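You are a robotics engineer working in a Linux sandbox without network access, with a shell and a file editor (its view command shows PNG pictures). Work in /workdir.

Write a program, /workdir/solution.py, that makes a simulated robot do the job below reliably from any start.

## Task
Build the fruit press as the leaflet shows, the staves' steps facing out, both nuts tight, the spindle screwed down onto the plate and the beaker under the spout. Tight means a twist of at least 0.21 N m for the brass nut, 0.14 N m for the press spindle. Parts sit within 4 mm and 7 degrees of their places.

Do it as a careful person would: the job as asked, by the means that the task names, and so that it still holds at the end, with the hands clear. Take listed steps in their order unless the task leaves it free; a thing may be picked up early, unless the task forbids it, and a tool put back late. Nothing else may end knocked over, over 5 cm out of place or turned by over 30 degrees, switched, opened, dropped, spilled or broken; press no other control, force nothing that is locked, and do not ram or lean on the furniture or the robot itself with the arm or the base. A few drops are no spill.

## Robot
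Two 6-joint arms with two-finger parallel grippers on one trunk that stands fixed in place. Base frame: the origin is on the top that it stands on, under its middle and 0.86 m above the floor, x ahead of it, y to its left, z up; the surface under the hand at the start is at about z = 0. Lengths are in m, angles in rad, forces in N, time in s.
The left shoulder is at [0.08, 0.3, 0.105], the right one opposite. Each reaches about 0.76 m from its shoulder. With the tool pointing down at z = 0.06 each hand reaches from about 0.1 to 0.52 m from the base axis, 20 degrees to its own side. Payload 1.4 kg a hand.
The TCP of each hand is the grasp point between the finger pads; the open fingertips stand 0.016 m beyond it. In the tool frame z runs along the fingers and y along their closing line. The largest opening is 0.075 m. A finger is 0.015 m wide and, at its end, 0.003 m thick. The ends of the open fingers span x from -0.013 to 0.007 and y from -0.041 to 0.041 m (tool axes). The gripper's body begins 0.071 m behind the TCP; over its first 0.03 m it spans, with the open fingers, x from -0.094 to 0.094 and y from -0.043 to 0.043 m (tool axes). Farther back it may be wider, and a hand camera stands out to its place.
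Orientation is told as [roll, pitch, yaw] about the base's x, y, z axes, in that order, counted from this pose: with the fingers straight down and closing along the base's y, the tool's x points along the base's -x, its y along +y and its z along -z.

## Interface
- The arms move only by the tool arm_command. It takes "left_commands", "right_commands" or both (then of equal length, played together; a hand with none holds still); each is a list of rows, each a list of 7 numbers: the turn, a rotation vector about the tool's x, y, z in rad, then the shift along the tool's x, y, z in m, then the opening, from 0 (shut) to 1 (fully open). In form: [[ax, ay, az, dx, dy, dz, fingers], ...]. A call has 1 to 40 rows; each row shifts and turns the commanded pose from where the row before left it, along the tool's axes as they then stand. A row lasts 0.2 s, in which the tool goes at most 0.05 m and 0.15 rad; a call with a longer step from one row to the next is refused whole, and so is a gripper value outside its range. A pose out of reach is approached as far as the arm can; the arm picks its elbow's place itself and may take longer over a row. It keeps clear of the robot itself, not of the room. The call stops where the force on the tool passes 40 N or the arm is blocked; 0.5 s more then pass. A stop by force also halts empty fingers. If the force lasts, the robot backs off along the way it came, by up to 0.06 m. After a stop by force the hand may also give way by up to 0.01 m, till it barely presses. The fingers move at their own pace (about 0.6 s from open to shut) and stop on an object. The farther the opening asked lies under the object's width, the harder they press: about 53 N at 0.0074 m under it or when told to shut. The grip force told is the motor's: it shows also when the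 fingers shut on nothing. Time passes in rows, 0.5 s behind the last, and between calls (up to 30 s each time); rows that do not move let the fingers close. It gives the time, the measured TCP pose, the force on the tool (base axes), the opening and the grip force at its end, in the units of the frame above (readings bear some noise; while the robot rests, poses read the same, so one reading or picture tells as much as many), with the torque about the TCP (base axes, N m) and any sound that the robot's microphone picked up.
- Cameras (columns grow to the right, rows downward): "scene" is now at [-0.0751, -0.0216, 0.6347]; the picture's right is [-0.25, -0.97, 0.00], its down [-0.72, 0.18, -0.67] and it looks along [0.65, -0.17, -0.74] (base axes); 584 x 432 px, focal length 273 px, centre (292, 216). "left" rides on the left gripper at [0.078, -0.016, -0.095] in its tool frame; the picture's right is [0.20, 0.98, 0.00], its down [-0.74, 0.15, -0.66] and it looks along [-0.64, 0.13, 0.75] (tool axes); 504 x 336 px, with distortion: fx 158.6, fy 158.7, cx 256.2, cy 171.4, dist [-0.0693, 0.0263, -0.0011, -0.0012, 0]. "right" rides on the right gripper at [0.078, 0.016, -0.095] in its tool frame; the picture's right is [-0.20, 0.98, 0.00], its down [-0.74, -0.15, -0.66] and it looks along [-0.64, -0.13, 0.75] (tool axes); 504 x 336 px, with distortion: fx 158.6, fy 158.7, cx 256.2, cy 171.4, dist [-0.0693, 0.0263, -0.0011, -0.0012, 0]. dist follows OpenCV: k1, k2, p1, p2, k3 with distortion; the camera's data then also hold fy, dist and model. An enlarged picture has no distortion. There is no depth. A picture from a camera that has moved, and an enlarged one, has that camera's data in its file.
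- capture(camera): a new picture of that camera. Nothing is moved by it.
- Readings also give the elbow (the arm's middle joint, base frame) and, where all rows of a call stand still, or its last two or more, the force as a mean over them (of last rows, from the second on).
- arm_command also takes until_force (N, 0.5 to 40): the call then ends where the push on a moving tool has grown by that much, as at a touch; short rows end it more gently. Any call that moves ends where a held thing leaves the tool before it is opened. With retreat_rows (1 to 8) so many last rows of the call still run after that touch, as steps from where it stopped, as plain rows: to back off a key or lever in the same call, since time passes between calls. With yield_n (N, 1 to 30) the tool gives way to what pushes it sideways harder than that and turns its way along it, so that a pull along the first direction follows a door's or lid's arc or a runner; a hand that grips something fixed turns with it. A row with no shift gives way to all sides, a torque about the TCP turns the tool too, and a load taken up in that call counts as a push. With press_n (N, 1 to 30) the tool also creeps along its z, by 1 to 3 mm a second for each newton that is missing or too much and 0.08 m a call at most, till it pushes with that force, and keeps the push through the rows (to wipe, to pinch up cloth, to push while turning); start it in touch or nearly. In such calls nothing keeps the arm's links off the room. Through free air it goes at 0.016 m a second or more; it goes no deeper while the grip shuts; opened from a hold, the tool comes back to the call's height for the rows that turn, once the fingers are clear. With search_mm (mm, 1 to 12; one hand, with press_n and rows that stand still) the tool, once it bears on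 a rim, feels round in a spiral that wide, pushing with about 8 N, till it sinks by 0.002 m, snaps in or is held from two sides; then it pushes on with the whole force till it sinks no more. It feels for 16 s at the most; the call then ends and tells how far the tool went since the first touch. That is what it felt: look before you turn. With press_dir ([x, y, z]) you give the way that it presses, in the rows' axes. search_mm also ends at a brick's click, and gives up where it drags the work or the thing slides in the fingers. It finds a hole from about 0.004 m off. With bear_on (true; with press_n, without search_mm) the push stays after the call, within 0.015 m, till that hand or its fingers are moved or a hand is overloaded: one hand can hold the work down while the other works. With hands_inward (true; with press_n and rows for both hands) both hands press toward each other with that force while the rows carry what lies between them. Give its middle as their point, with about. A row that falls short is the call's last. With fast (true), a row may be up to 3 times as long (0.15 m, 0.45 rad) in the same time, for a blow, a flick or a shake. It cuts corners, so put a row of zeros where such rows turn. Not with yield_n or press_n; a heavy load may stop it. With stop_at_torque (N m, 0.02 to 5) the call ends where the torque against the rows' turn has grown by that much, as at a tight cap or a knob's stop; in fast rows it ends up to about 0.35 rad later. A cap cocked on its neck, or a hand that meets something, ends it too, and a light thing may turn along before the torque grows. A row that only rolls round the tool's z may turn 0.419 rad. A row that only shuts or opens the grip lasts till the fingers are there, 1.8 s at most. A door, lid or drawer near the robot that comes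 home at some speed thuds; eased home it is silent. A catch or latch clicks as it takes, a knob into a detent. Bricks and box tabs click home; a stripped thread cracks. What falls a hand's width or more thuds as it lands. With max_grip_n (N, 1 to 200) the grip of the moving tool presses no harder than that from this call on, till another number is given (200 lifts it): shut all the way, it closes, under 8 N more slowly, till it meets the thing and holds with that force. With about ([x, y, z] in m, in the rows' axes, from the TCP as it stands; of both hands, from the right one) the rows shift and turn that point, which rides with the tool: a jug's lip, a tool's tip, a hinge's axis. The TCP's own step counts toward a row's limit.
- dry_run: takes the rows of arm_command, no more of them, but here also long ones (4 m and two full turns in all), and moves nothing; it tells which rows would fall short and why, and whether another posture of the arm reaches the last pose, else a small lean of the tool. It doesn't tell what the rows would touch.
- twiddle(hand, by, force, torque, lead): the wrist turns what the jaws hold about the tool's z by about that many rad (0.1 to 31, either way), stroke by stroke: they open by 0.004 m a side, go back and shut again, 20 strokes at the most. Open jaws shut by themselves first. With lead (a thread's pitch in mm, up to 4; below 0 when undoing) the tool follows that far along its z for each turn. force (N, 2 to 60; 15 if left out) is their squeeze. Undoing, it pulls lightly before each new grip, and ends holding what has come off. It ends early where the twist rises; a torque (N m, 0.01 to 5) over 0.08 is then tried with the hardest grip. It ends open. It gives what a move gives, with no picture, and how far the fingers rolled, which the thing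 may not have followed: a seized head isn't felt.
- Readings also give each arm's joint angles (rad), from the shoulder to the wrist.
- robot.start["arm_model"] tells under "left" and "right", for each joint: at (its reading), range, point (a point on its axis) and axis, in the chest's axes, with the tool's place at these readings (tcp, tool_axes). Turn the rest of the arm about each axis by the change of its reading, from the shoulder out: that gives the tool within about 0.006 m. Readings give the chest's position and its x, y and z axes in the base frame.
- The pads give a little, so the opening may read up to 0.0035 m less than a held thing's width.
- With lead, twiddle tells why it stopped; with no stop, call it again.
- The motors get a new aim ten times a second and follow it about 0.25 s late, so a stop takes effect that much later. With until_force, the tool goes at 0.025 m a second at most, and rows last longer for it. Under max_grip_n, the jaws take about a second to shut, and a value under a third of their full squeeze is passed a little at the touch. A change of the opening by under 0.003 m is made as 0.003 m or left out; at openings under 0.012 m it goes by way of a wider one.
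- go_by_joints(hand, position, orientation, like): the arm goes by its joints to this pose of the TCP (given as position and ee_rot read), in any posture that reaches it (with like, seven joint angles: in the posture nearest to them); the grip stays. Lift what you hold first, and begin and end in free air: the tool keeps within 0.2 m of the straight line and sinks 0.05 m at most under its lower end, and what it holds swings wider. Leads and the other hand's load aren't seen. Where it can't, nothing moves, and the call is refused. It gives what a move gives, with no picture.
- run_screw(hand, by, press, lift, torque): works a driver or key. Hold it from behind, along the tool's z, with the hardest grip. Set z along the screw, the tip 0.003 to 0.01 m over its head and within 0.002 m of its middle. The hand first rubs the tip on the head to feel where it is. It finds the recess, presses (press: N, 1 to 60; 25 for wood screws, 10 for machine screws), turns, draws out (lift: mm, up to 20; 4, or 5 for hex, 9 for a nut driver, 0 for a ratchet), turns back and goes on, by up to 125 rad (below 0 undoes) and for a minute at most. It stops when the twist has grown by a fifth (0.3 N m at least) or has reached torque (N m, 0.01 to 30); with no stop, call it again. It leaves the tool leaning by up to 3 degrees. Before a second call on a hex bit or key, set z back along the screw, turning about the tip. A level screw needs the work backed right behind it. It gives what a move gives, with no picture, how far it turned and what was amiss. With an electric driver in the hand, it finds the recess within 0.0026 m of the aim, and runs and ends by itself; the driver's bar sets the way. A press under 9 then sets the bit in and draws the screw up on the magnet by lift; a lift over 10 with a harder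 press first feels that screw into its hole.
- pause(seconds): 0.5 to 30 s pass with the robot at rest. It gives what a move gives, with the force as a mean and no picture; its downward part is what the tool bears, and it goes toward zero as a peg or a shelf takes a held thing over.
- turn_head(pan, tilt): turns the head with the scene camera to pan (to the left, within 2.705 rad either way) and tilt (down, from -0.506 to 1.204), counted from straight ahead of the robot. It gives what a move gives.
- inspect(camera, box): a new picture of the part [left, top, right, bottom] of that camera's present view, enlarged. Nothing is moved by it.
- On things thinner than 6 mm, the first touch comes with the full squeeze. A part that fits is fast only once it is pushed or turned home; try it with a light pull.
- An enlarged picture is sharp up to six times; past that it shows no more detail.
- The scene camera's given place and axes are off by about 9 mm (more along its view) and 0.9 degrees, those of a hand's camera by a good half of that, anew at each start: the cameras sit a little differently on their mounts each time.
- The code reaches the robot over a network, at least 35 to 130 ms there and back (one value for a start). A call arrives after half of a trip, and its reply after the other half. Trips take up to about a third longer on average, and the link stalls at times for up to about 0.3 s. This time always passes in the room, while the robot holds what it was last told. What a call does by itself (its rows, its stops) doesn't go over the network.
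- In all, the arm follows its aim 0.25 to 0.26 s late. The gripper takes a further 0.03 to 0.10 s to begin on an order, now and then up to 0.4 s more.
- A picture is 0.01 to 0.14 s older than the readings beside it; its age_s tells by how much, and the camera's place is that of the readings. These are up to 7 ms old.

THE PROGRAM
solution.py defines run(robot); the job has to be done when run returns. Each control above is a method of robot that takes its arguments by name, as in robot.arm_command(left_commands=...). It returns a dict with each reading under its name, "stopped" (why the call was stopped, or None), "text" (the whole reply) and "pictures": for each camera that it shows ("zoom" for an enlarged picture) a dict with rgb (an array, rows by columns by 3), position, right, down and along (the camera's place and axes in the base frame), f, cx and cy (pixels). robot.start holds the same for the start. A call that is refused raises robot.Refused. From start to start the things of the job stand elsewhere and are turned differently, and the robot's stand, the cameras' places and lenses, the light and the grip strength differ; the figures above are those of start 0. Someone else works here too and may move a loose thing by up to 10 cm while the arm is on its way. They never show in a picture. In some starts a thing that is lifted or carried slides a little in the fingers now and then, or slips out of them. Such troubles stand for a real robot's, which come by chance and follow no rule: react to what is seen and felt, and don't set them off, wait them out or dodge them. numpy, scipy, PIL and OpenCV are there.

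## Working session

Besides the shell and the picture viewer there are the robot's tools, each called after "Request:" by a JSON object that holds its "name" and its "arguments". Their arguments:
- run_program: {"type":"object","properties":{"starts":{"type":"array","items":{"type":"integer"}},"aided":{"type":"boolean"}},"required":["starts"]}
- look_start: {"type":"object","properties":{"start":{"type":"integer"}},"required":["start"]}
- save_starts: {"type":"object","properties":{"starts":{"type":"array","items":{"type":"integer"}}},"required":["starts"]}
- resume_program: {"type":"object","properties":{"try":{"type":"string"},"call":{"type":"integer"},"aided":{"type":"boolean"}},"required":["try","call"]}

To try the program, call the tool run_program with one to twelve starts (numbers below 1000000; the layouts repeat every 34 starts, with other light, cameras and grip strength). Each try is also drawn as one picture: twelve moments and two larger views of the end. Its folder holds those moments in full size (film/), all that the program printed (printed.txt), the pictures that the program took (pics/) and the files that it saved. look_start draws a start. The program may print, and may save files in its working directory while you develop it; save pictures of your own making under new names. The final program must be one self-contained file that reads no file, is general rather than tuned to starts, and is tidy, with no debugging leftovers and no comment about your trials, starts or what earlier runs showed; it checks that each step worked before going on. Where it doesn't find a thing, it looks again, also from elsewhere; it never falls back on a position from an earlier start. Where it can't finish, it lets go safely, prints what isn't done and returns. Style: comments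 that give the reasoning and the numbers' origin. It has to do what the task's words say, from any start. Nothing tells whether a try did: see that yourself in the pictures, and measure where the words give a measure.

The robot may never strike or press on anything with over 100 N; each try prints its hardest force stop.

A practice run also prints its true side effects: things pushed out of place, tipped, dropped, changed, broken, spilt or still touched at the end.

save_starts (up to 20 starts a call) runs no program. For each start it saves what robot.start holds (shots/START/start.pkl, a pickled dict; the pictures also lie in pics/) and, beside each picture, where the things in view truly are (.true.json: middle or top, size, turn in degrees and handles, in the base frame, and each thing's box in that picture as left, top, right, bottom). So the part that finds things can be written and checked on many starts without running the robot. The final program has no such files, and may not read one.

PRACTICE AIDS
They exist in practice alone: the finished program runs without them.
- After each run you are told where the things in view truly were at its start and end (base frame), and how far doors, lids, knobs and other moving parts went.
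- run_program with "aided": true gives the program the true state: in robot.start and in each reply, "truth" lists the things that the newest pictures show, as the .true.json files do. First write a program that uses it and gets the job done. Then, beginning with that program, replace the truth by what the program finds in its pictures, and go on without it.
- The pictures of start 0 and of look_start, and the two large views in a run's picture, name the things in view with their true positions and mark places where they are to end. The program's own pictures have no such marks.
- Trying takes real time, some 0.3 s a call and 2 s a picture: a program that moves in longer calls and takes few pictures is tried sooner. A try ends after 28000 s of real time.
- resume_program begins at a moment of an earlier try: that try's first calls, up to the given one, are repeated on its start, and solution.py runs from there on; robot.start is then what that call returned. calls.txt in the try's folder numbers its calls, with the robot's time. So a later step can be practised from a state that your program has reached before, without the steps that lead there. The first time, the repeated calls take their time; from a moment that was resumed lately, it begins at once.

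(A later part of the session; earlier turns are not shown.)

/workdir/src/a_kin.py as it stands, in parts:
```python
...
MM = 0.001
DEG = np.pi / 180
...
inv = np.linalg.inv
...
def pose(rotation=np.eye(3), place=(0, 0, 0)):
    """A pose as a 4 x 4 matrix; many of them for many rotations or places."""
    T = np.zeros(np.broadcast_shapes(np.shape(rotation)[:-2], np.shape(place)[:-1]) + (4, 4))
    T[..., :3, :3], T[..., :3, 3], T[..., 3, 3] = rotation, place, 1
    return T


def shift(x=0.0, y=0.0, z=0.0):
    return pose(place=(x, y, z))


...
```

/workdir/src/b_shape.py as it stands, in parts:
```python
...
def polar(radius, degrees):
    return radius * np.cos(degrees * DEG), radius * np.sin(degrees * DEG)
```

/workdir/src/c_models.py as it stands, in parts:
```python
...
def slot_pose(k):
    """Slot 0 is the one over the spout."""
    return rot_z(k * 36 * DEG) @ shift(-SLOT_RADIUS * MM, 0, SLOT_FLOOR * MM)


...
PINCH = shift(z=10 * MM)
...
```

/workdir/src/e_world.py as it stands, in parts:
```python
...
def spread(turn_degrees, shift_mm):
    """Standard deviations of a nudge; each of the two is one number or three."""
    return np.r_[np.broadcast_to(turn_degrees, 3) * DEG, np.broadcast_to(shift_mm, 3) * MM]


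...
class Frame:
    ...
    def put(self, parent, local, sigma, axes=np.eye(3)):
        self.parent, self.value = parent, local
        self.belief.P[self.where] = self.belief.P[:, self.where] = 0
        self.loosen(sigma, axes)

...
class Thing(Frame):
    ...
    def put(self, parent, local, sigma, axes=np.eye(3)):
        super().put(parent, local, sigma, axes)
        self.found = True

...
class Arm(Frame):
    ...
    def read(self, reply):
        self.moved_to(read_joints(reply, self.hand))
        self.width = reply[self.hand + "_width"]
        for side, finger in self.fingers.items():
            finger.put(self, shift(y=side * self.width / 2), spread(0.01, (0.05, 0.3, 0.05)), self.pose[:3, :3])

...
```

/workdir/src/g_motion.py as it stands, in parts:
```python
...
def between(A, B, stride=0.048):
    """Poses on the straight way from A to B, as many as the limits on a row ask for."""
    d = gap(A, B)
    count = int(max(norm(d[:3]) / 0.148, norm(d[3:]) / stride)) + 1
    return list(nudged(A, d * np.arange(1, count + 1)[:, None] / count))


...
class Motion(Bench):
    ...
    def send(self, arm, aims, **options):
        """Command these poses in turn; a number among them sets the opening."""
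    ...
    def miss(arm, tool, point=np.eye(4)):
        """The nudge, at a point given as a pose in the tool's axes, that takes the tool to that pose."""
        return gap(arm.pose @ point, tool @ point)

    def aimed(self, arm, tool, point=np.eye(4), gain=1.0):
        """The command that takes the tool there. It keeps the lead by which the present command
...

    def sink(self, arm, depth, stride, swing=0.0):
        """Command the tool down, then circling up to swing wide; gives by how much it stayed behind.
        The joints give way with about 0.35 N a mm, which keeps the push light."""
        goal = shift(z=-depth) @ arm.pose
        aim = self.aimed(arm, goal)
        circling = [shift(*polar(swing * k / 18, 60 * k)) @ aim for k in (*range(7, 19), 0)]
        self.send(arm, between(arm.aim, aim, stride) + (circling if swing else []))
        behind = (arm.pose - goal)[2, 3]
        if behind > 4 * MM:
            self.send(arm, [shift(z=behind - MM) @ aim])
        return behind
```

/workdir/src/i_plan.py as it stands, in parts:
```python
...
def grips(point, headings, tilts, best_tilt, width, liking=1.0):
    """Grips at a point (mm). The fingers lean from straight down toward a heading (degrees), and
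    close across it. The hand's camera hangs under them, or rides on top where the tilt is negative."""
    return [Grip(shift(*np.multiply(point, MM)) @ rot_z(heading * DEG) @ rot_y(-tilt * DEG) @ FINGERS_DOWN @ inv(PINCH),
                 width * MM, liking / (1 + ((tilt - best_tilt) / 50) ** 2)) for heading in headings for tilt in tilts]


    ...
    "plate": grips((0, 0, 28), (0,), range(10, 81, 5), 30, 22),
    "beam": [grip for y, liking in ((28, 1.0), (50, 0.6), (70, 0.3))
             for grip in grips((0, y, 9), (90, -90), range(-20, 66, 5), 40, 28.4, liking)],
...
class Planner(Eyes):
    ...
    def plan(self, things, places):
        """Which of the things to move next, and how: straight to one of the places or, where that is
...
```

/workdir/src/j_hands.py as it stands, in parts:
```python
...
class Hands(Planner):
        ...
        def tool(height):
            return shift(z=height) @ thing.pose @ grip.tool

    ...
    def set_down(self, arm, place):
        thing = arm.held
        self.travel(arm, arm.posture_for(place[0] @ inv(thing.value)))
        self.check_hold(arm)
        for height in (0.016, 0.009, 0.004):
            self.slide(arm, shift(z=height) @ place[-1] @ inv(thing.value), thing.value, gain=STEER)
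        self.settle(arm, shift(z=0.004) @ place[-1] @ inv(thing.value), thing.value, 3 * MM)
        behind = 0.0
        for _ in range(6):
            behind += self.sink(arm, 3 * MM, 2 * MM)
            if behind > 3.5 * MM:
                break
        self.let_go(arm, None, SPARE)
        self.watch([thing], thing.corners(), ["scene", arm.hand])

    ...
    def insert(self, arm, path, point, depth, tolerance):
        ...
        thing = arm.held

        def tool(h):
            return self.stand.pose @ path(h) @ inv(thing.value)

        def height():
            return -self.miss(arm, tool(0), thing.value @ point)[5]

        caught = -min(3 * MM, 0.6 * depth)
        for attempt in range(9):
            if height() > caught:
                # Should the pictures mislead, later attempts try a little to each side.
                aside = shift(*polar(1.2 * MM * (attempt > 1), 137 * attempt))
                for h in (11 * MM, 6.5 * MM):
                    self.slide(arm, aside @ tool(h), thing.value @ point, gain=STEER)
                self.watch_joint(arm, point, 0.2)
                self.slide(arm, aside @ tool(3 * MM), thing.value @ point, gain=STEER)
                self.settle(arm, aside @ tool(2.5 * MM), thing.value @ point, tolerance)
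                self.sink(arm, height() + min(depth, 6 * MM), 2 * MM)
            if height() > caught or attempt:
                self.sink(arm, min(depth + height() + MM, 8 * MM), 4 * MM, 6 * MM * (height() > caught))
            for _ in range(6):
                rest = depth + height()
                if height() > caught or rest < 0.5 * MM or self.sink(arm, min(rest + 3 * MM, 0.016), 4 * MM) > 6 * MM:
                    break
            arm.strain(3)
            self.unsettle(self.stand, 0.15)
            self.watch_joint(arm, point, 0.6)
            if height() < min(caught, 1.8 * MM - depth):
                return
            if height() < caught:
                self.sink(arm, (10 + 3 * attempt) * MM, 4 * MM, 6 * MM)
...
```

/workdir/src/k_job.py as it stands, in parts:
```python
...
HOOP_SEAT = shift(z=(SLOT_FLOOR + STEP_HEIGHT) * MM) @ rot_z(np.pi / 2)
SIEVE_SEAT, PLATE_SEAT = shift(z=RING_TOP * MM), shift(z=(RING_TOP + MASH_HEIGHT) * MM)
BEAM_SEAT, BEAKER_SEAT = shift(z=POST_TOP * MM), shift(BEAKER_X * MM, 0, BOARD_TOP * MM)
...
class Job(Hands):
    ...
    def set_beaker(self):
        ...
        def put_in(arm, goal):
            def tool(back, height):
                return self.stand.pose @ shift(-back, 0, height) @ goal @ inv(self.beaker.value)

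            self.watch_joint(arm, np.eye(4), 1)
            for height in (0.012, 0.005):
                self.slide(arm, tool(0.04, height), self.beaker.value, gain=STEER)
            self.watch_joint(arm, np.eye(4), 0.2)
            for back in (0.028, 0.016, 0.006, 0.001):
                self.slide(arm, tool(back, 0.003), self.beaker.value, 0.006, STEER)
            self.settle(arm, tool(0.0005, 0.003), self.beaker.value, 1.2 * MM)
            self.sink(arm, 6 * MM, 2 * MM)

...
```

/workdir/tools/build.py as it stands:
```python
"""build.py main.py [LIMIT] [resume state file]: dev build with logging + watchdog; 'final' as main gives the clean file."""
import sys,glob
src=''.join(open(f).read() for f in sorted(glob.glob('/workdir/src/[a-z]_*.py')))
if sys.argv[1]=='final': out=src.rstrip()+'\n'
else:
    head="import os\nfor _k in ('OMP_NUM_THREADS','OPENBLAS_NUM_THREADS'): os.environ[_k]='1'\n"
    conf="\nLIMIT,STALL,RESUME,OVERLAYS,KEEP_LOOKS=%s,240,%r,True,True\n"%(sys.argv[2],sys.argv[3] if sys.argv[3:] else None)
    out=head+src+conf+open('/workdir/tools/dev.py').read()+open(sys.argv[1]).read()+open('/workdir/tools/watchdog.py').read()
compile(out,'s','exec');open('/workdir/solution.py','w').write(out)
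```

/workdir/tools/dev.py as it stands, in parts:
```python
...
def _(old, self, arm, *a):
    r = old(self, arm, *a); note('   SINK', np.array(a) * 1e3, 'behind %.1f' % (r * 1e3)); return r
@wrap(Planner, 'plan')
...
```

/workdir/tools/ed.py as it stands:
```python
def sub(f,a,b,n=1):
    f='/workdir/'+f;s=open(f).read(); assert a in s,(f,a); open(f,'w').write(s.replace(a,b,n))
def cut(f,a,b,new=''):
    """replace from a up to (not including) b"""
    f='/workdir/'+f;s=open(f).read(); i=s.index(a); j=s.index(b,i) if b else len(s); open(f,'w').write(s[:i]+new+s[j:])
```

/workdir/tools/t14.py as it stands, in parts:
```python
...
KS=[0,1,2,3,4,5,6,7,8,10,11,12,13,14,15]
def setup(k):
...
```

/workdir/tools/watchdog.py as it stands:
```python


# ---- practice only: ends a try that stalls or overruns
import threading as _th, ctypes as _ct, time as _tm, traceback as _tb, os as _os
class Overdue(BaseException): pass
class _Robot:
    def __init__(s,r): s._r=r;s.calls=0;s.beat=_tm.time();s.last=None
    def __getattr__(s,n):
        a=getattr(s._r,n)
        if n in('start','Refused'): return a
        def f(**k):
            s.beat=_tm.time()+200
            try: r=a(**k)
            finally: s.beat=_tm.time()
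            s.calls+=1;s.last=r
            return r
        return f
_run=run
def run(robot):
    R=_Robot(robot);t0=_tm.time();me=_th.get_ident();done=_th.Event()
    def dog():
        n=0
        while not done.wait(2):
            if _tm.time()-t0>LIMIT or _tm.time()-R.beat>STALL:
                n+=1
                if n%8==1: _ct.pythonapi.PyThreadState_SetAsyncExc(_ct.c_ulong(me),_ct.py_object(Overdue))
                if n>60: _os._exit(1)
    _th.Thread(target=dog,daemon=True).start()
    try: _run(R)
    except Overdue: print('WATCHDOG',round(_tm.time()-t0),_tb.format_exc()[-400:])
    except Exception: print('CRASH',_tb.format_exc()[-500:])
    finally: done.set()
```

```bash
cd /workdir && python - <<'E'
exec(open('tools/ed.py').read())
cut('src/i_plan.py','    "beam": [grip','    "nut"','''    "beam": ([grip for y, liking in ((0, 1.0), (14, 0.9), (28, 0.8), (50, 0.5))
              for grip in grips((0, y, 9), (90, -90), range(10, 66, 5), 40, 28.4, liking)]
             + grips((0, 0, 26.5), range(0, 180, 15), range(30, 51, 5), 35, 24.2, 0.4)),
''')
E
cat > tools/t15.py <<'E'
from t14 import *
for k in KS:
    j=setup(k);o=''
    for i,s in enumerate(j.staves): s.put(j.stand,slot_pose(i),spread(0,0))
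    for t,seat,way in ((j.hoop,HOOP_SEAT,[shift(z=.036)]),(j.sieve,SIEVE_SEAT,[shift(z=.082)]),(j.plate,PLATE_SEAT,[shift(z=.037)]),(j.beam,BEAM_SEAT,[shift(z=.046)]),(j.beaker,BEAKER_SEAT,[shift(-0.04, 0, 0.025), shift(-0.04)])):
        try: _,m=j.plan([t],j.stand.pose@seat@np.array([way+[np.eye(4)]]));o+=' | %s %s %.2f %s w%d t%d'%(t.name[:3],m.arm.hand[0],m.score,'' if m.home else 'RELAY',m.grip.width*1e3,round(np.arccos(-m.grip.tool[2,2])/DEG))
        except Trouble as e: o+=' | '+str(e)
        t.put(j.stand,seat,spread(0,0))
    print(k,o)
E
cd tools && OMP_NUM_THREADS=1 timeout 300 python t15.py
```

```text
0  | hoo r 0.96  w7 t30 | sie r 0.96  w3 t40 | pla l 0.88  w22 t45 | bea r 0.38  w24 t40 | bea r 0.96  w54 t40
1  | hoo l 0.95  w7 t35 | sie l 0.96  w3 t40 | pla l 0.97  w22 t35 | bea r 0.86  w28 t45 | bea l 0.92  w54 t40
2  | hoo r 0.95  w7 t35 | sie r 0.96  w3 t40 | pla r 0.94  w22 t35 | bea r 0.38  w24 t40 | bea l 0.95  w54 t40
3  | hoo r 0.90  w7 t35 | sie r 0.96  w3 t40 | pla l 0.93  w22 t40 | bea r 0.58  w28 t45 | bea r 0.96  w54 t40
4  | hoo r 0.92  w7 t35 | sie l 0.96  w3 t40 | pla l 0.96  w22 t35 | bea r 0.37  w24 t45 | bea r 0.96  w54 t40
5  | hoo r 0.96  w7 t30 | sie r 0.96  w3 t40 | pla r 0.95  w22 t35 | bea r 0.38  w24 t40 | bea r 0.96  w54 t40
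6  | hoo l 0.96  w7 t30 | sie l 0.97  w3 t40 | pla l 0.97  w22 t35 | bea r 0.75  w28 t50 | bea l 0.94  w54 t40
7  | hoo r 0.94  w7 t35 | sie r 0.96  w3 t40 | pla l 0.86  w22 t50 | bea r 0.55  w28 t50 | bea r 0.95  w54 t40
8  | hoo r 0.92  w7 t35 | sie r 0.96  w3 t40 | pla l 0.96  w22 t35 | bea r 0.48  w28 t50 | bea r 0.96  w54 t40
10  | hoo r 0.92  w7 t35 | sie r 0.96  w3 t40 | pla l 0.97  w22 t35 | bea r 0.38  w24 t40 | bea r 0.96  w54 t40
11  | hoo l 0.96  w7 t30 | sie l 0.96  w3 t40 | pla l 0.97  w22 t35 | bea r 0.75  w28 t50 | bea l 0.92  w54 t40
12  | hoo l 0.95  w7 t30 | sie l 0.96  w3 t40 | pla l 0.97  w22 t35 | bea r 0.85  w28 t50 | bea r 0.86  w54 t50
13  | hoo r 0.95  w7 t30 | sie r 0.96  w3 t40 | pla r 0.95  w22 t35 | bea r 0.38  w24 t45 | bea r 0.96  w54 t40
14  | hoo r 0.91  w7 t35 | sie r 0.95  w3 t40 | pla l 0.95  w22 t35 | bea r 0.37  w24 t45 | bea r 0.96  w54 t40
15  | hoo r 0.92  w7 t35 | sie l 0.96  w3 t40 | pla l 0.96  w22 t35 | bea r 0.37  w24 t45 | bea r 0.96  w54 t40
```

```bash
cd /workdir && python tools/build.py exp/m2.py 800 && (OMP_NUM_THREADS=1 timeout 400 python tools/mock.py 10; grep -E "TROUBLE" /tmp/mock/log.txt | cut -c1-150 | head -5)
```

```text
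10 mat 0.73 0.76 0.80 0.77 0.79 0.78 0.79 stand 0.82 0.82 0.82 0.77 0.82 mat 0.74 beam 0.63 hoop 0.86 [-0.1  0.2  0.   1.3  0.1 -1.2] t 0.6 1.8
   
sie 3s P...; pla 3s P...; the beam does not come to sit in its place
47.292065382003784
547 325/50/50 TROUBLE the beam does not come to sit in its place
```

```bash
cd /workdir && python - <<'E'
exec(open('tools/ed.py').read())
cut('src/g_motion.py','    def sink(',None,'''    def sink(self, arm, step, point, stride, swing=0.0):
        """Command a step down, then circle up to swing wide; gives by how much the point stayed behind.
        The joints give way with about 0.35 N a mm, which keeps the push light."""
        goal = step @ arm.pose
        aim = self.aimed(arm, goal, point)
        circling = [shift(*polar(swing * k / 18, 60 * k)) @ aim for k in (*range(7, 19), 0)]
        self.send(arm, between(arm.aim, aim, stride) + (circling if swing else []))
        behind = -self.miss(arm, goal, point)[5]
        if behind > 4 * MM:
            self.send(arm, [shift(z=(arm.pose - goal)[2, 3] - MM) @ aim])
        return behind


''')
sub('src/j_hands.py','self.sink(arm, 3 * MM, 2 * MM)','self.sink(arm, shift(z=-3 * MM), PINCH, 2 * MM)')
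sub('src/k_job.py','self.sink(arm, 6 * MM, 2 * MM)','self.sink(arm, shift(z=-6 * MM), PINCH, 2 * MM)')
sub('src/j_hands.py','''        caught = ''','''        def down(by, stride, swing=0.0):
            return self.sink(arm, tool(height() - by) @ inv(tool(height())), thing.value @ point, stride, swing)

        caught = ''')
for a in ('height() + min','min(depth + h','min(rest','(10 + 3'): sub('src/j_hands.py','self.sink(arm, '+a,'down('+a)
sub('tools/dev.py',"np.array(a) * 1e3, 'behind","np.r_[a[0][2, 3], a[2:]] * 1e3, 'behind")
E
python tools/build.py exp/m2.py 800 && (OMP_NUM_THREADS=1 timeout 400 python tools/mock.py 10; grep -E "TROUBLE" /tmp/mock/log.txt | cut -c1-150 | head -5)
```

```text
10 mat 0.73 0.76 0.80 0.77 0.79 0.78 0.79 stand 0.82 0.82 0.82 0.77 0.82 mat 0.74 beam 0.63 hoop 0.86 [-0.1  0.2  0.   1.3  0.1 -1.2] t 0.5 1.6
   
sie 3s P...; pla 3s P...; the beam does not come to sit in its place
46.0601692199707
539 316/48/49 TROUBLE the beam does not come to sit in its place
```

```bash
cd /workdir && grep -E "JOINT|SINK" /tmp/mock/log.txt | tail -12 | cut -c1-150
```

```text
484 289/44/45    SINK [-16.   4.   0.] behind 0.0
485 290/44/45    SINK [-8.6  4.   0. ] behind 0.0
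488 290/45/45 JOINT 0.6 beam [-0.  -0.7  0.   0.1 93.2 -3. ] pinch [0.  0.1 9.5]
513 305/47/47 JOINT 1 beam [ -0.   -0.7  -0.1  -0.4 -93.3  39.8] pinch [0.  0.  9.5]
518 307/47/48 JOINT 0.2 beam [ -0.   -3.   -0.   -0.  -93.1  34.1] pinch [0.  0.  9.5]
520 309/47/48    SINK [-8.  2.  0.] behind 0.0
523 309/48/48 JOINT 0.6 beam [ -0.   -3.3  -0.   -0.  -93.1  22.6] pinch [0.  0.  9.5]
528 310/48/48 JOINT 0.2 beam [-0.  -3.8 -0.  -0.  92.7 34. ] pinch [0.  0.  9.5]
530 312/48/48    SINK [-6.6  2.   0. ] behind -0.0
531 313/48/48    SINK [-16.   4.   0.] behind 0.0
532 314/48/48    SINK [-8.6  4.   0. ] behind 0.0
535 314/48/48 JOINT 0.6 beam [-0.  -0.7  0.   0.1 93.2 -3. ] pinch [0.  0.  9.5]
```

Request:
{"name": "run_program", "arguments": {"starts": [0,1,3,4,5,6,7,10,11,12,13,14]}}

```text
start 0: the program ran to its end; ended at 616 s after 621 calls; force stops 0; side effects: fp stave is still touched; picture: runs/011_start0/film.png
truly, at the start (base frame, m): press stand middle [0.353, -0.12, 0.11], turned -84.0 degrees; oak stave middle [0.351, 0.255, 0.052], turned -85.0 degrees; oak stave middle [0.356, 0.204, 0.052], turned -85.0 degrees; oak stave middle [0.36, 0.152, 0.052], turned -85.0 degrees; oak stave middle [0.365, 0.1, 0.052], turned -85.0 degrees; oak stave middle [0.37, 0.048, 0.052], turned -85.0 degrees; oak stave middle [0.417, 0.262, 0.052], turned -85.0 degrees; oak stave middle [0.422, 0.21, 0.052], turned -85.0 degrees; oak stave middle [0.427, 0.158, 0.052], turned -85.0 degrees; oak stave middle [0.432, 0.106, 0.052], turned -85.0 degrees; oak stave middle [0.437, 0.055, 0.052], turned -85.0 degrees; steel hoop middle [0.244, 0.181, 0.027], turned -85.0 degrees; mash sieve middle [0.315, -0.324, 0.053], turned -135.0 degrees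; press plate middle [0.175, -0.343, 0.017], turned -109.0 degrees; press beam middle [0.478, -0.384, 0.034], turned -85.0 degrees; juice beaker middle [0.222, 0.045, 0.034], turned -50.0 degrees
truly, at the end (base frame, m): press stand middle [0.353, -0.12, 0.11], turned -84.0 degrees; oak stave middle [0.433, -0.081, 0.115], turned 132.0 degrees; oak stave middle [0.406, -0.065, 0.115], turned 168.0 degrees; oak stave middle [0.374, -0.069, 0.115], turned -156.0 degrees; oak stave middle [0.384, -0.165, 0.115], turned -12.0 degrees; oak stave middle [0.439, -0.141, 0.115], turned 60.0 degrees; oak stave middle [0.446, -0.11, 0.115], turned 96.0 degrees; oak stave middle [0.416, -0.162, 0.115], turned 24.0 degrees; oak stave middle [0.427, 0.158, 0.052], turned -85.0 degrees; oak stave middle [0.358, -0.149, 0.133], turned -48.0 degrees; oak stave middle [0.265, 0.007, 0.02], turned -53.0 degrees; steel hoop middle [0.244, 0.181, 0.027], turned -85.0 degrees; mash sieve middle [0.315, -0.324, 0.053], turned -135.0 degrees; press plate middle [0.175, -0.343, 0.017], turned -109.0 degrees; press beam middle [0.478, -0.384, 0.034], turned -85.0 degrees; juice beaker middle [0.221, 0.045, 0.034], turned -50.0 degrees
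sta 101s PDP...; sta 137s PDP.......; sta 167s PDP!FPDP...; sta 75s PDP...; sta 74s P.....; sta 48s P...; sta 49s P...; WATCHDOG 800 olution.py", line 2165, in f
    try: r=a(**k)
           ~^^^^^
           ~~~~~~~~~~~~^^
    nap()
    ~~~^^
       ~~~~~~~~~~~~~^^^^^^^^^^^^^^^^^^^^
<run_path>.Overdue

start 1: the program ran to its end; ended at 585 s after 598 calls; force stops 0; side effects: none; picture: runs/011_start1/film.png
truly, at the start (base frame, m): press stand middle [0.312, 0.12, 0.11], turned -101.0 degrees; oak stave middle [0.461, 0.476, 0.052], turned -100.0 degrees; oak stave middle [0.453, 0.424, 0.052], turned -100.0 degrees; oak stave middle [0.444, 0.373, 0.052], turned -100.0 degrees; oak stave middle [0.436, 0.322, 0.052], turned -100.0 degrees; oak stave middle [0.427, 0.27, 0.052], turned -100.0 degrees; oak stave middle [0.527, 0.465, 0.052], turned -100.0 degrees; oak stave middle [0.519, 0.413, 0.052], turned -100.0 degrees; oak stave middle [0.51, 0.362, 0.052], turned -100.0 degrees; oak stave middle [0.502, 0.311, 0.052], turned -100.0 degrees; oak stave middle [0.493, 0.259, 0.052], turned -100.0 degrees; steel hoop middle [0.339, 0.431, 0.027], turned -100.0 degrees; mash sieve middle [0.338, -0.08, 0.053], turned -100.0 degrees; press plate middle [0.19, -0.058, 0.029], turned 134.0 degrees; press beam middle [0.42, -0.175, 0.034], turned -100.0 degrees; juice beaker middle [0.246, 0.306, 0.034], turned -88.0 degrees
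truly, at the end (base frame, m): press stand middle [0.312, 0.12, 0.11], turned -101.0 degrees; oak stave middle [0.4, 0.133, 0.115], turned 115.0 degrees; oak stave middle [0.347, 0.162, 0.115], turned -173.0 degrees; oak stave middle [0.378, 0.156, 0.115], turned 151.0 degrees; oak stave middle [0.307, 0.09, 0.115], turned -66.0 degrees; oak stave middle [0.328, 0.067, 0.115], turned -29.0 degrees; oak stave middle [0.36, 0.061, 0.115], turned 7.0 degrees; oak stave middle [0.403, 0.101, 0.115], turned 79.0 degrees; oak stave middle [0.51, 0.362, 0.052], turned -100.0 degrees; oak stave middle [0.318, 0.149, 0.115], turned -138.0 degrees; oak stave middle [0.388, 0.074, 0.115], turned 43.0 degrees; steel hoop middle [0.339, 0.431, 0.027], turned -100.0 degrees; mash sieve middle [0.264, -0.136, 0.053], turned 4.0 degrees; press plate middle [0.17, -0.048, 0.027], turned 126.0 degrees; press beam middle [0.42, -0.175, 0.034], turned -100.0 degrees; juice beaker middle [0.246, 0.306, 0.034], turned -88.0 degrees
sta 99s PDP...; sta 63s P...; sta 121s PDP.....; sta 42s P...; sta 54s P...; sta 44s P...; sta 45s P...; sta 66s P.....; sta 141s PD!DP...F; WATCHDOG 800 olution.py", line 2165, in f
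    try: r=a(**k)
           ~^^^^^
           ~~~~~~~~~~~~^^
    nap()
    ~~~^^
       ~~~~~~~~~~~~~^^^^^^^^^^^^^^^^^^^^
<run_path>.Overdue

start 3: the program ran to its end; ended at 611 s after 681 calls; force stops 0; side effects: fp hoop is still touched; picture: runs/011_start3/film.png
truly, at the start (base frame, m): press stand middle [0.339, -0.06, 0.11], turned -95.0 degrees; oak stave middle [0.416, 0.311, 0.052], turned -95.0 degrees; oak stave middle [0.412, 0.259, 0.052], turned -95.0 degrees; oak stave middle [0.407, 0.207, 0.052], turned -95.0 degrees; oak stave middle [0.403, 0.156, 0.052], turned -95.0 degrees; oak stave middle [0.399, 0.104, 0.052], turned -95.0 degrees; oak stave middle [0.483, 0.306, 0.052], turned -95.0 degrees; oak stave middle [0.478, 0.254, 0.052], turned -95.0 degrees; oak stave middle [0.474, 0.202, 0.052], turned -95.0 degrees; oak stave middle [0.47, 0.15, 0.052], turned -95.0 degrees; oak stave middle [0.465, 0.098, 0.052], turned -95.0 degrees; steel hoop middle [0.298, 0.257, 0.027], turned -95.0 degrees; mash sieve middle [0.339, -0.252, 0.053], turned -95.0 degrees; press plate middle [0.168, -0.241, 0.027], turned 154.0 degrees; press beam middle [0.429, -0.34, 0.034], turned -95.0 degrees; juice beaker middle [0.177, 0.114, 0.022], turned -19.0 degrees
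truly, at the end (base frame, m): press stand middle [0.339, -0.06, 0.11], turned -95.0 degrees; oak stave middle [0.433, -0.068, 0.115], turned 85.0 degrees; oak stave middle [0.425, -0.037, 0.115], turned 121.0 degrees; oak stave middle [0.401, -0.016, 0.115], turned 157.0 degrees; oak stave middle [0.338, -0.09, 0.115], turned -58.0 degrees; oak stave middle [0.362, -0.11, 0.115], turned -23.0 degrees; oak stave middle [0.37, -0.013, 0.115], turned -167.0 degrees; oak stave middle [0.42, -0.097, 0.115], turned 50.0 degrees; oak stave middle [0.394, -0.113, 0.115], turned 13.0 degrees; oak stave middle [0.343, -0.03, 0.115], turned -130.0 degrees; oak stave middle [0.331, -0.059, 0.115], turned -94.0 degrees; steel hoop middle [0.375, -0.059, 0.182], turned 176.0 degrees; mash sieve middle [0.339, -0.252, 0.053], turned -95.0 degrees; press plate middle [0.168, -0.241, 0.027], turned 154.0 degrees; press beam middle [0.429, -0.34, 0.034], turned -95.0 degrees; juice beaker middle [0.177, 0.114, 0.022], turned -19.0 degrees
sta 99s PDP...; sta 85s P.....; sta 80s PDP...; sta 49s P...; sta 63s P!P...; sta 69s P.....; sta 42s P...; sta 47s P...; sta 97s PDP...; sta 39s P...; WATCHDOG 800 olution.py", line 2165, in f
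    try: r=a(**k)
           ~^^^^^
           ~~~~~~~~~~~~^^
    nap()
    ~~~^^
       ~~~~~~~~~~~~~^^^^^^^^^^^^^^^^^^^^
<run_path>.Overdue

start 4: the program ran to its end; ended at 585 s after 594 calls; force stops 1, the hardest at 40 N; side effects: none; picture: runs/011_start4/film.png
truly, at the start (base frame, m): press stand middle [0.337, 0.016, 0.11], turned -80.0 degrees; oak stave middle [0.308, 0.4, 0.052], turned -79.0 degrees; oak stave middle [0.318, 0.349, 0.052], turned -79.0 degrees; oak stave middle [0.328, 0.298, 0.052], turned -79.0 degrees; oak stave middle [0.338, 0.247, 0.052], turned -79.0 degrees; oak stave middle [0.348, 0.196, 0.052], turned -79.0 degrees; oak stave middle [0.373, 0.413, 0.052], turned -79.0 degrees; oak stave middle [0.383, 0.362, 0.052], turned -79.0 degrees; oak stave middle [0.394, 0.311, 0.052], turned -79.0 degrees; oak stave middle [0.404, 0.26, 0.052], turned -79.0 degrees; oak stave middle [0.414, 0.209, 0.052], turned -79.0 degrees; steel hoop middle [0.209, 0.315, 0.027], turned -79.0 degrees; mash sieve middle [0.407, -0.176, 0.053], turned 107.0 degrees; press plate middle [0.308, -0.22, 0.029], turned 3.0 degrees; press beam middle [0.501, -0.223, 0.034], turned -79.0 degrees; juice beaker middle [0.192, 0.177, 0.034], turned -81.0 degrees
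truly, at the end (base frame, m): press stand middle [0.337, 0.016, 0.11], turned -80.0 degrees; oak stave middle [0.43, 0.033, 0.115], turned 101.0 degrees; oak stave middle [0.386, 0.074, 0.115], turned 173.0 degrees; oak stave middle [0.329, 0.014, 0.115], turned -80.0 degrees; oak stave middle [0.372, -0.028, 0.115], turned -8.0 degrees; oak stave middle [0.426, 0.001, 0.115], turned 64.0 degrees; oak stave middle [0.414, 0.06, 0.115], turned 136.0 degrees; oak stave middle [0.355, 0.068, 0.115], turned -152.0 degrees; oak stave middle [0.334, 0.045, 0.115], turned -116.0 degrees; oak stave middle [0.344, -0.014, 0.115], turned -44.0 degrees; oak stave middle [0.404, -0.021, 0.115], turned 28.0 degrees; steel hoop middle [0.209, 0.315, 0.027], turned -79.0 degrees; mash sieve middle [0.407, -0.176, 0.053], turned 107.0 degrees; press plate middle [0.308, -0.22, 0.029], turned 3.0 degrees; press beam middle [0.501, -0.223, 0.034], turned -79.0 degrees; juice beaker middle [0.192, 0.177, 0.034], turned -81.0 degrees
sta 93s PDP...; sta 54s P...; sta 77s PDP...; sta 51s P...; sta 52s P...; sta 58s P!P...; sta 39s P...; sta 76s P.....; sta 83s PDP...; sta 50s P...; CRASH  line 2057, in <lambda>
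    old = getattr(cls, name); setattr(cls, name, lambda self, *a, **k: f(old, self, *a, **k))
                                                                       ~^^^^^^^^^^^^^^^^^^^^
  File "solution.py", line 2086, in _
    try: return old(self, arm, aims, **o)
                ~~~^^^^^^^^^^^^^^^^^^^^^^
  File "solution.py", line 1309, in send
    raise Stopped("the %s arm was stopped: %s" % (arm.hand, stop))
<run_path>.Stopped: the left arm was stopped: out of reach

start 5: the program ran to its end; ended at 589 s after 650 calls; force stops 0; side effects: fp stave is still touched; picture: runs/011_start5/film.png
truly, at the start (base frame, m): press stand middle [0.373, -0.115, 0.11], turned -82.0 degrees; oak stave middle [0.367, 0.264, 0.052], turned -82.0 degrees; oak stave middle [0.374, 0.212, 0.052], turned -82.0 degrees; oak stave middle [0.381, 0.161, 0.052], turned -82.0 degrees; oak stave middle [0.389, 0.109, 0.052], turned -82.0 degrees; oak stave middle [0.396, 0.058, 0.052], turned -82.0 degrees; oak stave middle [0.434, 0.273, 0.052], turned -82.0 degrees; oak stave middle [0.441, 0.221, 0.052], turned -82.0 degrees; oak stave middle [0.448, 0.17, 0.052], turned -82.0 degrees; oak stave middle [0.455, 0.118, 0.052], turned -82.0 degrees; oak stave middle [0.462, 0.067, 0.052], turned -82.0 degrees; steel hoop middle [0.264, 0.185, 0.027], turned -82.0 degrees; mash sieve middle [0.375, -0.302, 0.053], turned -4.0 degrees; press plate middle [0.244, -0.309, 0.027], turned 12.0 degrees; press beam middle [0.522, -0.369, 0.034], turned -82.0 degrees; juice beaker middle [0.172, 0.031, 0.022], turned -82.0 degrees
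truly, at the end (base frame, m): press stand middle [0.373, -0.115, 0.11], turned -82.0 degrees; oak stave middle [0.453, -0.074, 0.115], turned 134.0 degrees; oak stave middle [0.424, -0.059, 0.115], turned 171.0 degrees; oak stave middle [0.393, -0.064, 0.115], turned -154.0 degrees; oak stave middle [0.377, -0.14, 0.155], turned -46.0 degrees; oak stave middle [0.438, -0.155, 0.115], turned 26.0 degrees; oak stave middle [0.46, -0.134, 0.115], turned 62.0 degrees; oak stave middle [0.466, -0.103, 0.115], turned 98.0 degrees; oak stave middle [0.448, 0.17, 0.052], turned -82.0 degrees; oak stave middle [0.455, 0.118, 0.052], turned -82.0 degrees; oak stave middle [0.407, -0.16, 0.115], turned -10.0 degrees; steel hoop middle [0.264, 0.185, 0.027], turned -82.0 degrees; mash sieve middle [0.375, -0.302, 0.053], turned -4.0 degrees; press plate middle [0.244, -0.309, 0.027], turned 12.0 degrees; press beam middle [0.522, -0.369, 0.034], turned -82.0 degrees; juice beaker middle [0.172, 0.031, 0.022], turned -82.0 degrees
sta 114s PDP.....; sta 134s PDP.......; sta 101s PDP.....; sta 74s PDP...; sta 71s P!P...; sta 115s P.........; sta 48s P...; WATCHDOG 800 olution.py", line 2165, in f
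    try: r=a(**k)
           ~^^^^^
           ~~~~~~~~~~~~^^
    nap()
    ~~~^^
       ~~~~~~~~~~~~~^^^^^^^^^^^^^^^^^^^^
<run_path>.Overdue

start 6: the program ran to its end; ended at 239 s after 209 calls; force stops 0; side effects: fp beam is still touched; picture: runs/011_start6/film.png
truly, at the start (base frame, m): press stand middle [0.354, 0.116, 0.11], turned -100.0 degrees; oak stave middle [0.467, 0.477, 0.052], turned -100.0 degrees; oak stave middle [0.457, 0.426, 0.052], turned -100.0 degrees; oak stave middle [0.448, 0.375, 0.052], turned -100.0 degrees; oak stave middle [0.438, 0.324, 0.052], turned -100.0 degrees; oak stave middle [0.429, 0.273, 0.052], turned -100.0 degrees; oak stave middle [0.533, 0.465, 0.052], turned -100.0 degrees; oak stave middle [0.523, 0.414, 0.052], turned -100.0 degrees; oak stave middle [0.514, 0.363, 0.052], turned -100.0 degrees; oak stave middle [0.504, 0.311, 0.052], turned -100.0 degrees; oak stave middle [0.495, 0.26, 0.052], turned -100.0 degrees; steel hoop middle [0.344, 0.435, 0.027], turned -100.0 degrees; mash sieve middle [0.339, -0.096, 0.053], turned 26.0 degrees; press plate middle [0.206, -0.078, 0.029], turned -42.0 degrees; press beam middle [0.415, -0.172, 0.034], turned -100.0 degrees; juice beaker middle [0.261, 0.295, 0.034], turned 152.0 degrees
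truly, at the end (base frame, m): press stand middle [0.354, 0.116, 0.11], turned -100.0 degrees; oak stave middle [0.467, 0.477, 0.052], turned -100.0 degrees; oak stave middle [0.457, 0.426, 0.052], turned -100.0 degrees; oak stave middle [0.448, 0.375, 0.052], turned -100.0 degrees; oak stave middle [0.438, 0.324, 0.052], turned -100.0 degrees; oak stave middle [0.429, 0.273, 0.052], turned -100.0 degrees; oak stave middle [0.533, 0.465, 0.052], turned -100.0 degrees; oak stave middle [0.523, 0.414, 0.052], turned -100.0 degrees; oak stave middle [0.514, 0.363, 0.052], turned -100.0 degrees; oak stave middle [0.504, 0.311, 0.052], turned -100.0 degrees; oak stave middle [0.495, 0.26, 0.052], turned -100.0 degrees; steel hoop middle [0.344, 0.435, 0.027], turned -100.0 degrees; mash sieve middle [0.396, 0.108, 0.132], turned 53.0 degrees; press plate middle [0.395, 0.108, 0.17], turned -10.0 degrees; press beam middle [0.395, 0.108, 0.232], turned -101.0 degrees; juice beaker middle [0.261, 0.295, 0.034], turned 152.0 degrees
sie 54s P...; pla 52s P...; the right arm is too short

start 7: the program ran to its end; ended at 149 s after 119 calls; force stops 1, the hardest at 56 N; side effects: hazelnut cup was pushed out of place; picture: runs/011_start7/film.png
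truly, at the start (base frame, m): press stand middle [0.311, -0.107, 0.11], turned -90.0 degrees; oak stave middle [0.344, 0.264, 0.052], turned -90.0 degrees; oak stave middle [0.344, 0.212, 0.052], turned -90.0 degrees; oak stave middle [0.344, 0.16, 0.052], turned -90.0 degrees; oak stave middle [0.343, 0.108, 0.052], turned -90.0 degrees; oak stave middle [0.343, 0.056, 0.052], turned -90.0 degrees; oak stave middle [0.411, 0.263, 0.052], turned -90.0 degrees; oak stave middle [0.411, 0.211, 0.052], turned -90.0 degrees; oak stave middle [0.411, 0.159, 0.052], turned -90.0 degrees; oak stave middle [0.41, 0.107, 0.052], turned -90.0 degrees; oak stave middle [0.41, 0.055, 0.052], turned -90.0 degrees; steel hoop middle [0.231, 0.2, 0.027], turned -90.0 degrees; mash sieve middle [0.311, -0.304, 0.053], turned -90.0 degrees; press plate middle [0.172, -0.348, 0.029], turned -137.0 degrees; press beam middle [0.408, -0.385, 0.034], turned -90.0 degrees; juice beaker middle [0.113, 0.073, 0.022], turned -89.0 degrees
truly, at the end (base frame, m): press stand middle [0.247, -0.209, 0.11], turned -105.0 degrees; oak stave middle [0.344, 0.263, 0.052], turned -90.0 degrees; oak stave middle [0.344, 0.211, 0.052], turned -90.0 degrees; oak stave middle [0.344, 0.159, 0.052], turned -90.0 degrees; oak stave middle [0.336, 0.107, 0.052], turned -90.0 degrees; oak stave middle [0.334, -0.024, 0.012], turned -56.0 degrees; oak stave middle [0.411, 0.263, 0.052], turned -90.0 degrees; oak stave middle [0.411, 0.211, 0.052], turned -90.0 degrees; oak stave middle [0.411, 0.159, 0.052], turned -90.0 degrees; oak stave middle [0.41, 0.069, 0.024], turned -30.0 degrees; oak stave middle [0.339, -0.128, 0.03], turned -172.0 degrees; steel hoop middle [0.231, 0.2, 0.027], turned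 -90.0 degrees; mash sieve middle [0.28, -0.219, 0.132], turned -38.0 degrees; press plate middle [0.148, -0.412, 0.029], turned -147.0 degrees; press beam middle [0.374, -0.484, 0.034], turned -99.0 degrees; juice beaker middle [0.113, 0.073, 0.022], turned -89.0 degrees
sie 60s P...; CRASH bda self, *a, **k: f(old, self, *a, **k))
                                                                       ~^^^^^^^^^^^^^^^^^^^^
  File "solution.py", line 2117, in <lambda>
    wrap(cls, name)(lambda old, self, *a, **k: (_N.append(letter), old(self, *a, **k))[1])
                                                                   ~~~^^^^^^^^^^^^^^^
  File "solution.py", line 1634, in find
    raise KeyError("the %s is not to be found" % thing.name)
KeyError: 'the stand is not to be found'

start 10: the program ran to its end; ended at 265 s after 269 calls; force stops 0; side effects: none; picture: runs/011_start10/film.png
truly, at the start (base frame, m): press stand middle [0.308, 0.009, 0.11], turned -80.0 degrees; oak stave middle [0.319, 0.392, 0.052], turned -81.0 degrees; oak stave middle [0.328, 0.341, 0.052], turned -81.0 degrees; oak stave middle [0.336, 0.29, 0.052], turned -81.0 degrees; oak stave middle [0.345, 0.239, 0.052], turned -81.0 degrees; oak stave middle [0.353, 0.187, 0.052], turned -81.0 degrees; oak stave middle [0.386, 0.403, 0.052], turned -81.0 degrees; oak stave middle [0.394, 0.352, 0.052], turned -81.0 degrees; oak stave middle [0.402, 0.301, 0.052], turned -81.0 degrees; oak stave middle [0.411, 0.249, 0.052], turned -81.0 degrees; oak stave middle [0.419, 0.198, 0.052], turned -81.0 degrees; steel hoop middle [0.218, 0.311, 0.027], turned -81.0 degrees; mash sieve middle [0.4, -0.215, 0.053], turned -70.0 degrees; press plate middle [0.252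, -0.192, 0.029], turned -163.0 degrees; press beam middle [0.488, -0.244, 0.034], turned -81.0 degrees; juice beaker middle [0.188, 0.171, 0.034], turned 139.0 degrees
truly, at the end (base frame, m): press stand middle [0.3, 0.06, 0.11], turned -68.0 degrees; oak stave middle [0.283, 0.431, 0.052], turned -69.0 degrees; oak stave middle [0.301, 0.382, 0.052], turned -69.0 degrees; oak stave middle [0.326, 0.336, 0.052], turned -69.0 degrees; oak stave middle [0.345, 0.288, 0.052], turned -69.0 degrees; oak stave middle [0.363, 0.24, 0.052], turned -69.0 degrees; oak stave middle [0.346, 0.457, 0.052], turned -69.0 degrees; oak stave middle [0.364, 0.406, 0.052], turned -69.0 degrees; oak stave middle [0.389, 0.36, 0.052], turned -69.0 degrees; oak stave middle [0.408, 0.312, 0.052], turned -69.0 degrees; oak stave middle [0.426, 0.264, 0.052], turned -69.0 degrees; steel hoop middle [0.198, 0.332, 0.027], turned -70.0 degrees; mash sieve middle [0.338, 0.078, 0.132], turned 0.0 degrees; press plate middle [0.339, 0.078, 0.17], turned -140.0 degrees; press beam middle [0.34, 0.074, 0.203], turned -68.0 degrees; juice beaker middle [0.193, 0.189, 0.034], turned 150.0 degrees
sie 61s P...; pla 116s P...P.....; bea 65s P.....; CRASH bda self, *a, **k: f(old, self, *a, **k))
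                                                                       ~^^^^^^^^^^^^^^^^^^^^
  File "solution.py", line 2117, in <lambda>
    wrap(cls, name)(lambda old, self, *a, **k: (_N.append(letter), old(self, *a, **k))[1])
                                                                   ~~~^^^^^^^^^^^^^^^
  File "solution.py", line 1634, in find
    raise KeyError("the %s is not to be found" % thing.name)
KeyError: 'the stand is not to be found'

start 11: the program ran to its end; ended at 254 s after 248 calls; force stops 0; side effects: none; picture: runs/011_start11/film.png
truly, at the start (base frame, m): press stand middle [0.338, 0.159, 0.11], turned -103.0 degrees; oak stave middle [0.468, 0.515, 0.052], turned -103.0 degrees; oak stave middle [0.456, 0.464, 0.052], turned -103.0 degrees; oak stave middle [0.444, 0.414, 0.052], turned -103.0 degrees; oak stave middle [0.433, 0.363, 0.052], turned -103.0 degrees; oak stave middle [0.421, 0.312, 0.052], turned -103.0 degrees; oak stave middle [0.533, 0.5, 0.052], turned -103.0 degrees; oak stave middle [0.522, 0.449, 0.052], turned -103.0 degrees; oak stave middle [0.51, 0.398, 0.052], turned -103.0 degrees; oak stave middle [0.498, 0.348, 0.052], turned -103.0 degrees; oak stave middle [0.486, 0.297, 0.052], turned -103.0 degrees; steel hoop middle [0.344, 0.478, 0.027], turned -103.0 degrees; mash sieve middle [0.278, -0.075, 0.053], turned -56.0 degrees; press plate middle [0.124, -0.005, 0.024], turned -91.0 degrees; press beam middle [0.386, -0.131, 0.034], turned -103.0 degrees; juice beaker middle [0.218, 0.415, 0.022], turned 109.0 degrees
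truly, at the end (base frame, m): press stand middle [0.338, 0.159, 0.11], turned -103.0 degrees; oak stave middle [0.468, 0.515, 0.052], turned -103.0 degrees; oak stave middle [0.456, 0.464, 0.052], turned -103.0 degrees; oak stave middle [0.444, 0.414, 0.052], turned -103.0 degrees; oak stave middle [0.433, 0.363, 0.052], turned -103.0 degrees; oak stave middle [0.421, 0.312, 0.052], turned -103.0 degrees; oak stave middle [0.533, 0.5, 0.052], turned -103.0 degrees; oak stave middle [0.522, 0.449, 0.052], turned -103.0 degrees; oak stave middle [0.51, 0.398, 0.052], turned -103.0 degrees; oak stave middle [0.498, 0.348, 0.052], turned -103.0 degrees; oak stave middle [0.486, 0.297, 0.052], turned -103.0 degrees; steel hoop middle [0.344, 0.478, 0.027], turned -103.0 degrees; mash sieve middle [0.378, 0.148, 0.132], turned -18.0 degrees; press plate middle [0.379, 0.148, 0.17], turned -14.0 degrees; press beam middle [0.38, 0.15, 0.203], turned -103.0 degrees; juice beaker middle [0.278, 0.172, 0.04], turned 15.0 degrees
sie 53s P...; pla 49s P...; bea 90s P.....; bea 63s P..;

start 12: the program ran to its end; ended at 233 s after 252 calls; force stops 0; side effects: none; picture: runs/011_start12/film.png
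truly, at the start (base frame, m): press stand middle [0.337, 0.137, 0.11], turned -98.0 degrees; oak stave middle [0.437, 0.5, 0.052], turned -99.0 degrees; oak stave middle [0.429, 0.448, 0.052], turned -99.0 degrees; oak stave middle [0.421, 0.397, 0.052], turned -99.0 degrees; oak stave middle [0.414, 0.345, 0.052], turned -99.0 degrees; oak stave middle [0.406, 0.294, 0.052], turned -99.0 degrees; oak stave middle [0.503, 0.49, 0.052], turned -99.0 degrees; oak stave middle [0.496, 0.438, 0.052], turned -99.0 degrees; oak stave middle [0.488, 0.387, 0.052], turned -99.0 degrees; oak stave middle [0.48, 0.335, 0.052], turned -99.0 degrees; oak stave middle [0.472, 0.284, 0.052], turned -99.0 degrees; steel hoop middle [0.316, 0.453, 0.027], turned -99.0 degrees; mash sieve middle [0.326, -0.055, 0.053], turned -98.0 degrees; press plate middle [0.132, 0.019, 0.017], turned 158.0 degrees; press beam middle [0.411, -0.148, 0.034], turned -98.0 degrees; juice beaker middle [0.173, 0.292, 0.022], turned 121.0 degrees
truly, at the end (base frame, m): press stand middle [0.347, 0.164, 0.11], turned -97.0 degrees; oak stave middle [0.435, 0.508, 0.052], turned -97.0 degrees; oak stave middle [0.428, 0.456, 0.052], turned -97.0 degrees; oak stave middle [0.422, 0.405, 0.052], turned -97.0 degrees; oak stave middle [0.415, 0.353, 0.052], turned -97.0 degrees; oak stave middle [0.409, 0.302, 0.052], turned -97.0 degrees; oak stave middle [0.501, 0.499, 0.052], turned -97.0 degrees; oak stave middle [0.495, 0.448, 0.052], turned -97.0 degrees; oak stave middle [0.488, 0.396, 0.052], turned -97.0 degrees; oak stave middle [0.482, 0.345, 0.052], turned -97.0 degrees; oak stave middle [0.475, 0.293, 0.052], turned -97.0 degrees; steel hoop middle [0.315, 0.459, 0.027], turned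 -97.0 degrees; mash sieve middle [0.388, 0.158, 0.132], turned -85.0 degrees; press plate middle [0.388, 0.159, 0.17], turned -102.0 degrees; press beam middle [0.389, 0.16, 0.203], turned -97.0 degrees; juice beaker middle [0.173, 0.292, 0.022], turned 121.0 degrees
sie 57s P...; pla 46s P...; bea 117s P.......; the left arm was stopped: out of reach

start 13: the program ran to its end; ended at 150 s after 111 calls; force stops 0; side effects: none; picture: runs/011_start13/film.png
truly, at the start (base frame, m): press stand middle [0.354, -0.048, 0.11], turned -79.0 degrees; oak stave middle [0.328, 0.33, 0.052], turned -79.0 degrees; oak stave middle [0.337, 0.279, 0.052], turned -79.0 degrees; oak stave middle [0.347, 0.228, 0.052], turned -79.0 degrees; oak stave middle [0.357, 0.177, 0.052], turned -79.0 degrees; oak stave middle [0.367, 0.126, 0.052], turned -79.0 degrees; oak stave middle [0.393, 0.343, 0.052], turned -79.0 degrees; oak stave middle [0.403, 0.292, 0.052], turned -79.0 degrees; oak stave middle [0.413, 0.241, 0.052], turned -79.0 degrees; oak stave middle [0.423, 0.19, 0.052], turned -79.0 degrees; oak stave middle [0.433, 0.139, 0.052], turned -79.0 degrees; steel hoop middle [0.229, 0.246, 0.027], turned -79.0 degrees; mash sieve middle [0.405, -0.233, 0.053], turned -79.0 degrees; press plate middle [0.266, -0.261, 0.029], turned 47.0 degrees; press beam middle [0.516, -0.294, 0.034], turned -79.0 degrees; juice beaker middle [0.147, 0.118, 0.022], turned -94.0 degrees
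truly, at the end (base frame, m): press stand middle [0.354, -0.048, 0.11], turned -79.0 degrees; oak stave middle [0.328, 0.33, 0.052], turned -79.0 degrees; oak stave middle [0.337, 0.279, 0.052], turned -79.0 degrees; oak stave middle [0.347, 0.228, 0.052], turned -79.0 degrees; oak stave middle [0.357, 0.177, 0.052], turned -79.0 degrees; oak stave middle [0.367, 0.126, 0.052], turned -79.0 degrees; oak stave middle [0.393, 0.343, 0.052], turned -79.0 degrees; oak stave middle [0.403, 0.292, 0.052], turned -79.0 degrees; oak stave middle [0.413, 0.241, 0.052], turned -79.0 degrees; oak stave middle [0.423, 0.19, 0.052], turned -79.0 degrees; oak stave middle [0.433, 0.139, 0.052], turned -79.0 degrees; steel hoop middle [0.229, 0.246, 0.027], turned -79.0 degrees; mash sieve middle [0.395, -0.04, 0.132], turned -40.0 degrees; press plate middle [0.266, -0.261, 0.029], turned 47.0 degrees; press beam middle [0.516, -0.294, 0.034], turned -79.0 degrees; juice beaker middle [0.147, 0.118, 0.022], turned -94.0 degrees
sie 55s P...; the left arm was stopped: out of reach

start 14: the program ran to its end; ended at 151 s after 128 calls; force stops 0; side effects: none; picture: runs/011_start14/film.png
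truly, at the start (base frame, m): press stand middle [0.348, -0.002, 0.11], turned -85.0 degrees; oak stave middle [0.358, 0.377, 0.052], turned -85.0 degrees; oak stave middle [0.363, 0.325, 0.052], turned -85.0 degrees; oak stave middle [0.368, 0.273, 0.052], turned -85.0 degrees; oak stave middle [0.373, 0.222, 0.052], turned -85.0 degrees; oak stave middle [0.378, 0.17, 0.052], turned -85.0 degrees; oak stave middle [0.424, 0.383, 0.052], turned -85.0 degrees; oak stave middle [0.429, 0.331, 0.052], turned -85.0 degrees; oak stave middle [0.434, 0.28, 0.052], turned -85.0 degrees; oak stave middle [0.439, 0.228, 0.052], turned -85.0 degrees; oak stave middle [0.444, 0.176, 0.052], turned -85.0 degrees; steel hoop middle [0.251, 0.302, 0.027], turned -85.0 degrees; mash sieve middle [0.332, -0.247, 0.053], turned -176.0 degrees; press plate middle [0.184, -0.261, 0.017], turned -117.0 degrees; press beam middle [0.486, -0.262, 0.034], turned -85.0 degrees; juice beaker middle [0.15, 0.117, 0.022], turned 141.0 degrees
truly, at the end (base frame, m): press stand middle [0.346, -0.049, 0.11], turned -76.0 degrees; oak stave middle [0.358, 0.377, 0.052], turned -85.0 degrees; oak stave middle [0.363, 0.325, 0.052], turned -85.0 degrees; oak stave middle [0.368, 0.273, 0.052], turned -85.0 degrees; oak stave middle [0.373, 0.222, 0.052], turned -85.0 degrees; oak stave middle [0.378, 0.17, 0.052], turned -85.0 degrees; oak stave middle [0.424, 0.383, 0.052], turned -85.0 degrees; oak stave middle [0.429, 0.331, 0.052], turned -85.0 degrees; oak stave middle [0.434, 0.28, 0.052], turned -85.0 degrees; oak stave middle [0.439, 0.228, 0.052], turned -85.0 degrees; oak stave middle [0.444, 0.176, 0.052], turned -85.0 degrees; steel hoop middle [0.251, 0.302, 0.027], turned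 -85.0 degrees; mash sieve middle [0.393, -0.049, 0.132], turned -90.0 degrees; press plate middle [0.184, -0.261, 0.017], turned -117.0 degrees; press beam middle [0.495, -0.276, 0.034], turned -79.0 degrees; juice beaker middle [0.15, 0.117, 0.022], turned 141.0 degrees
sie 59s P...; the left arm was stopped: out of reach
```

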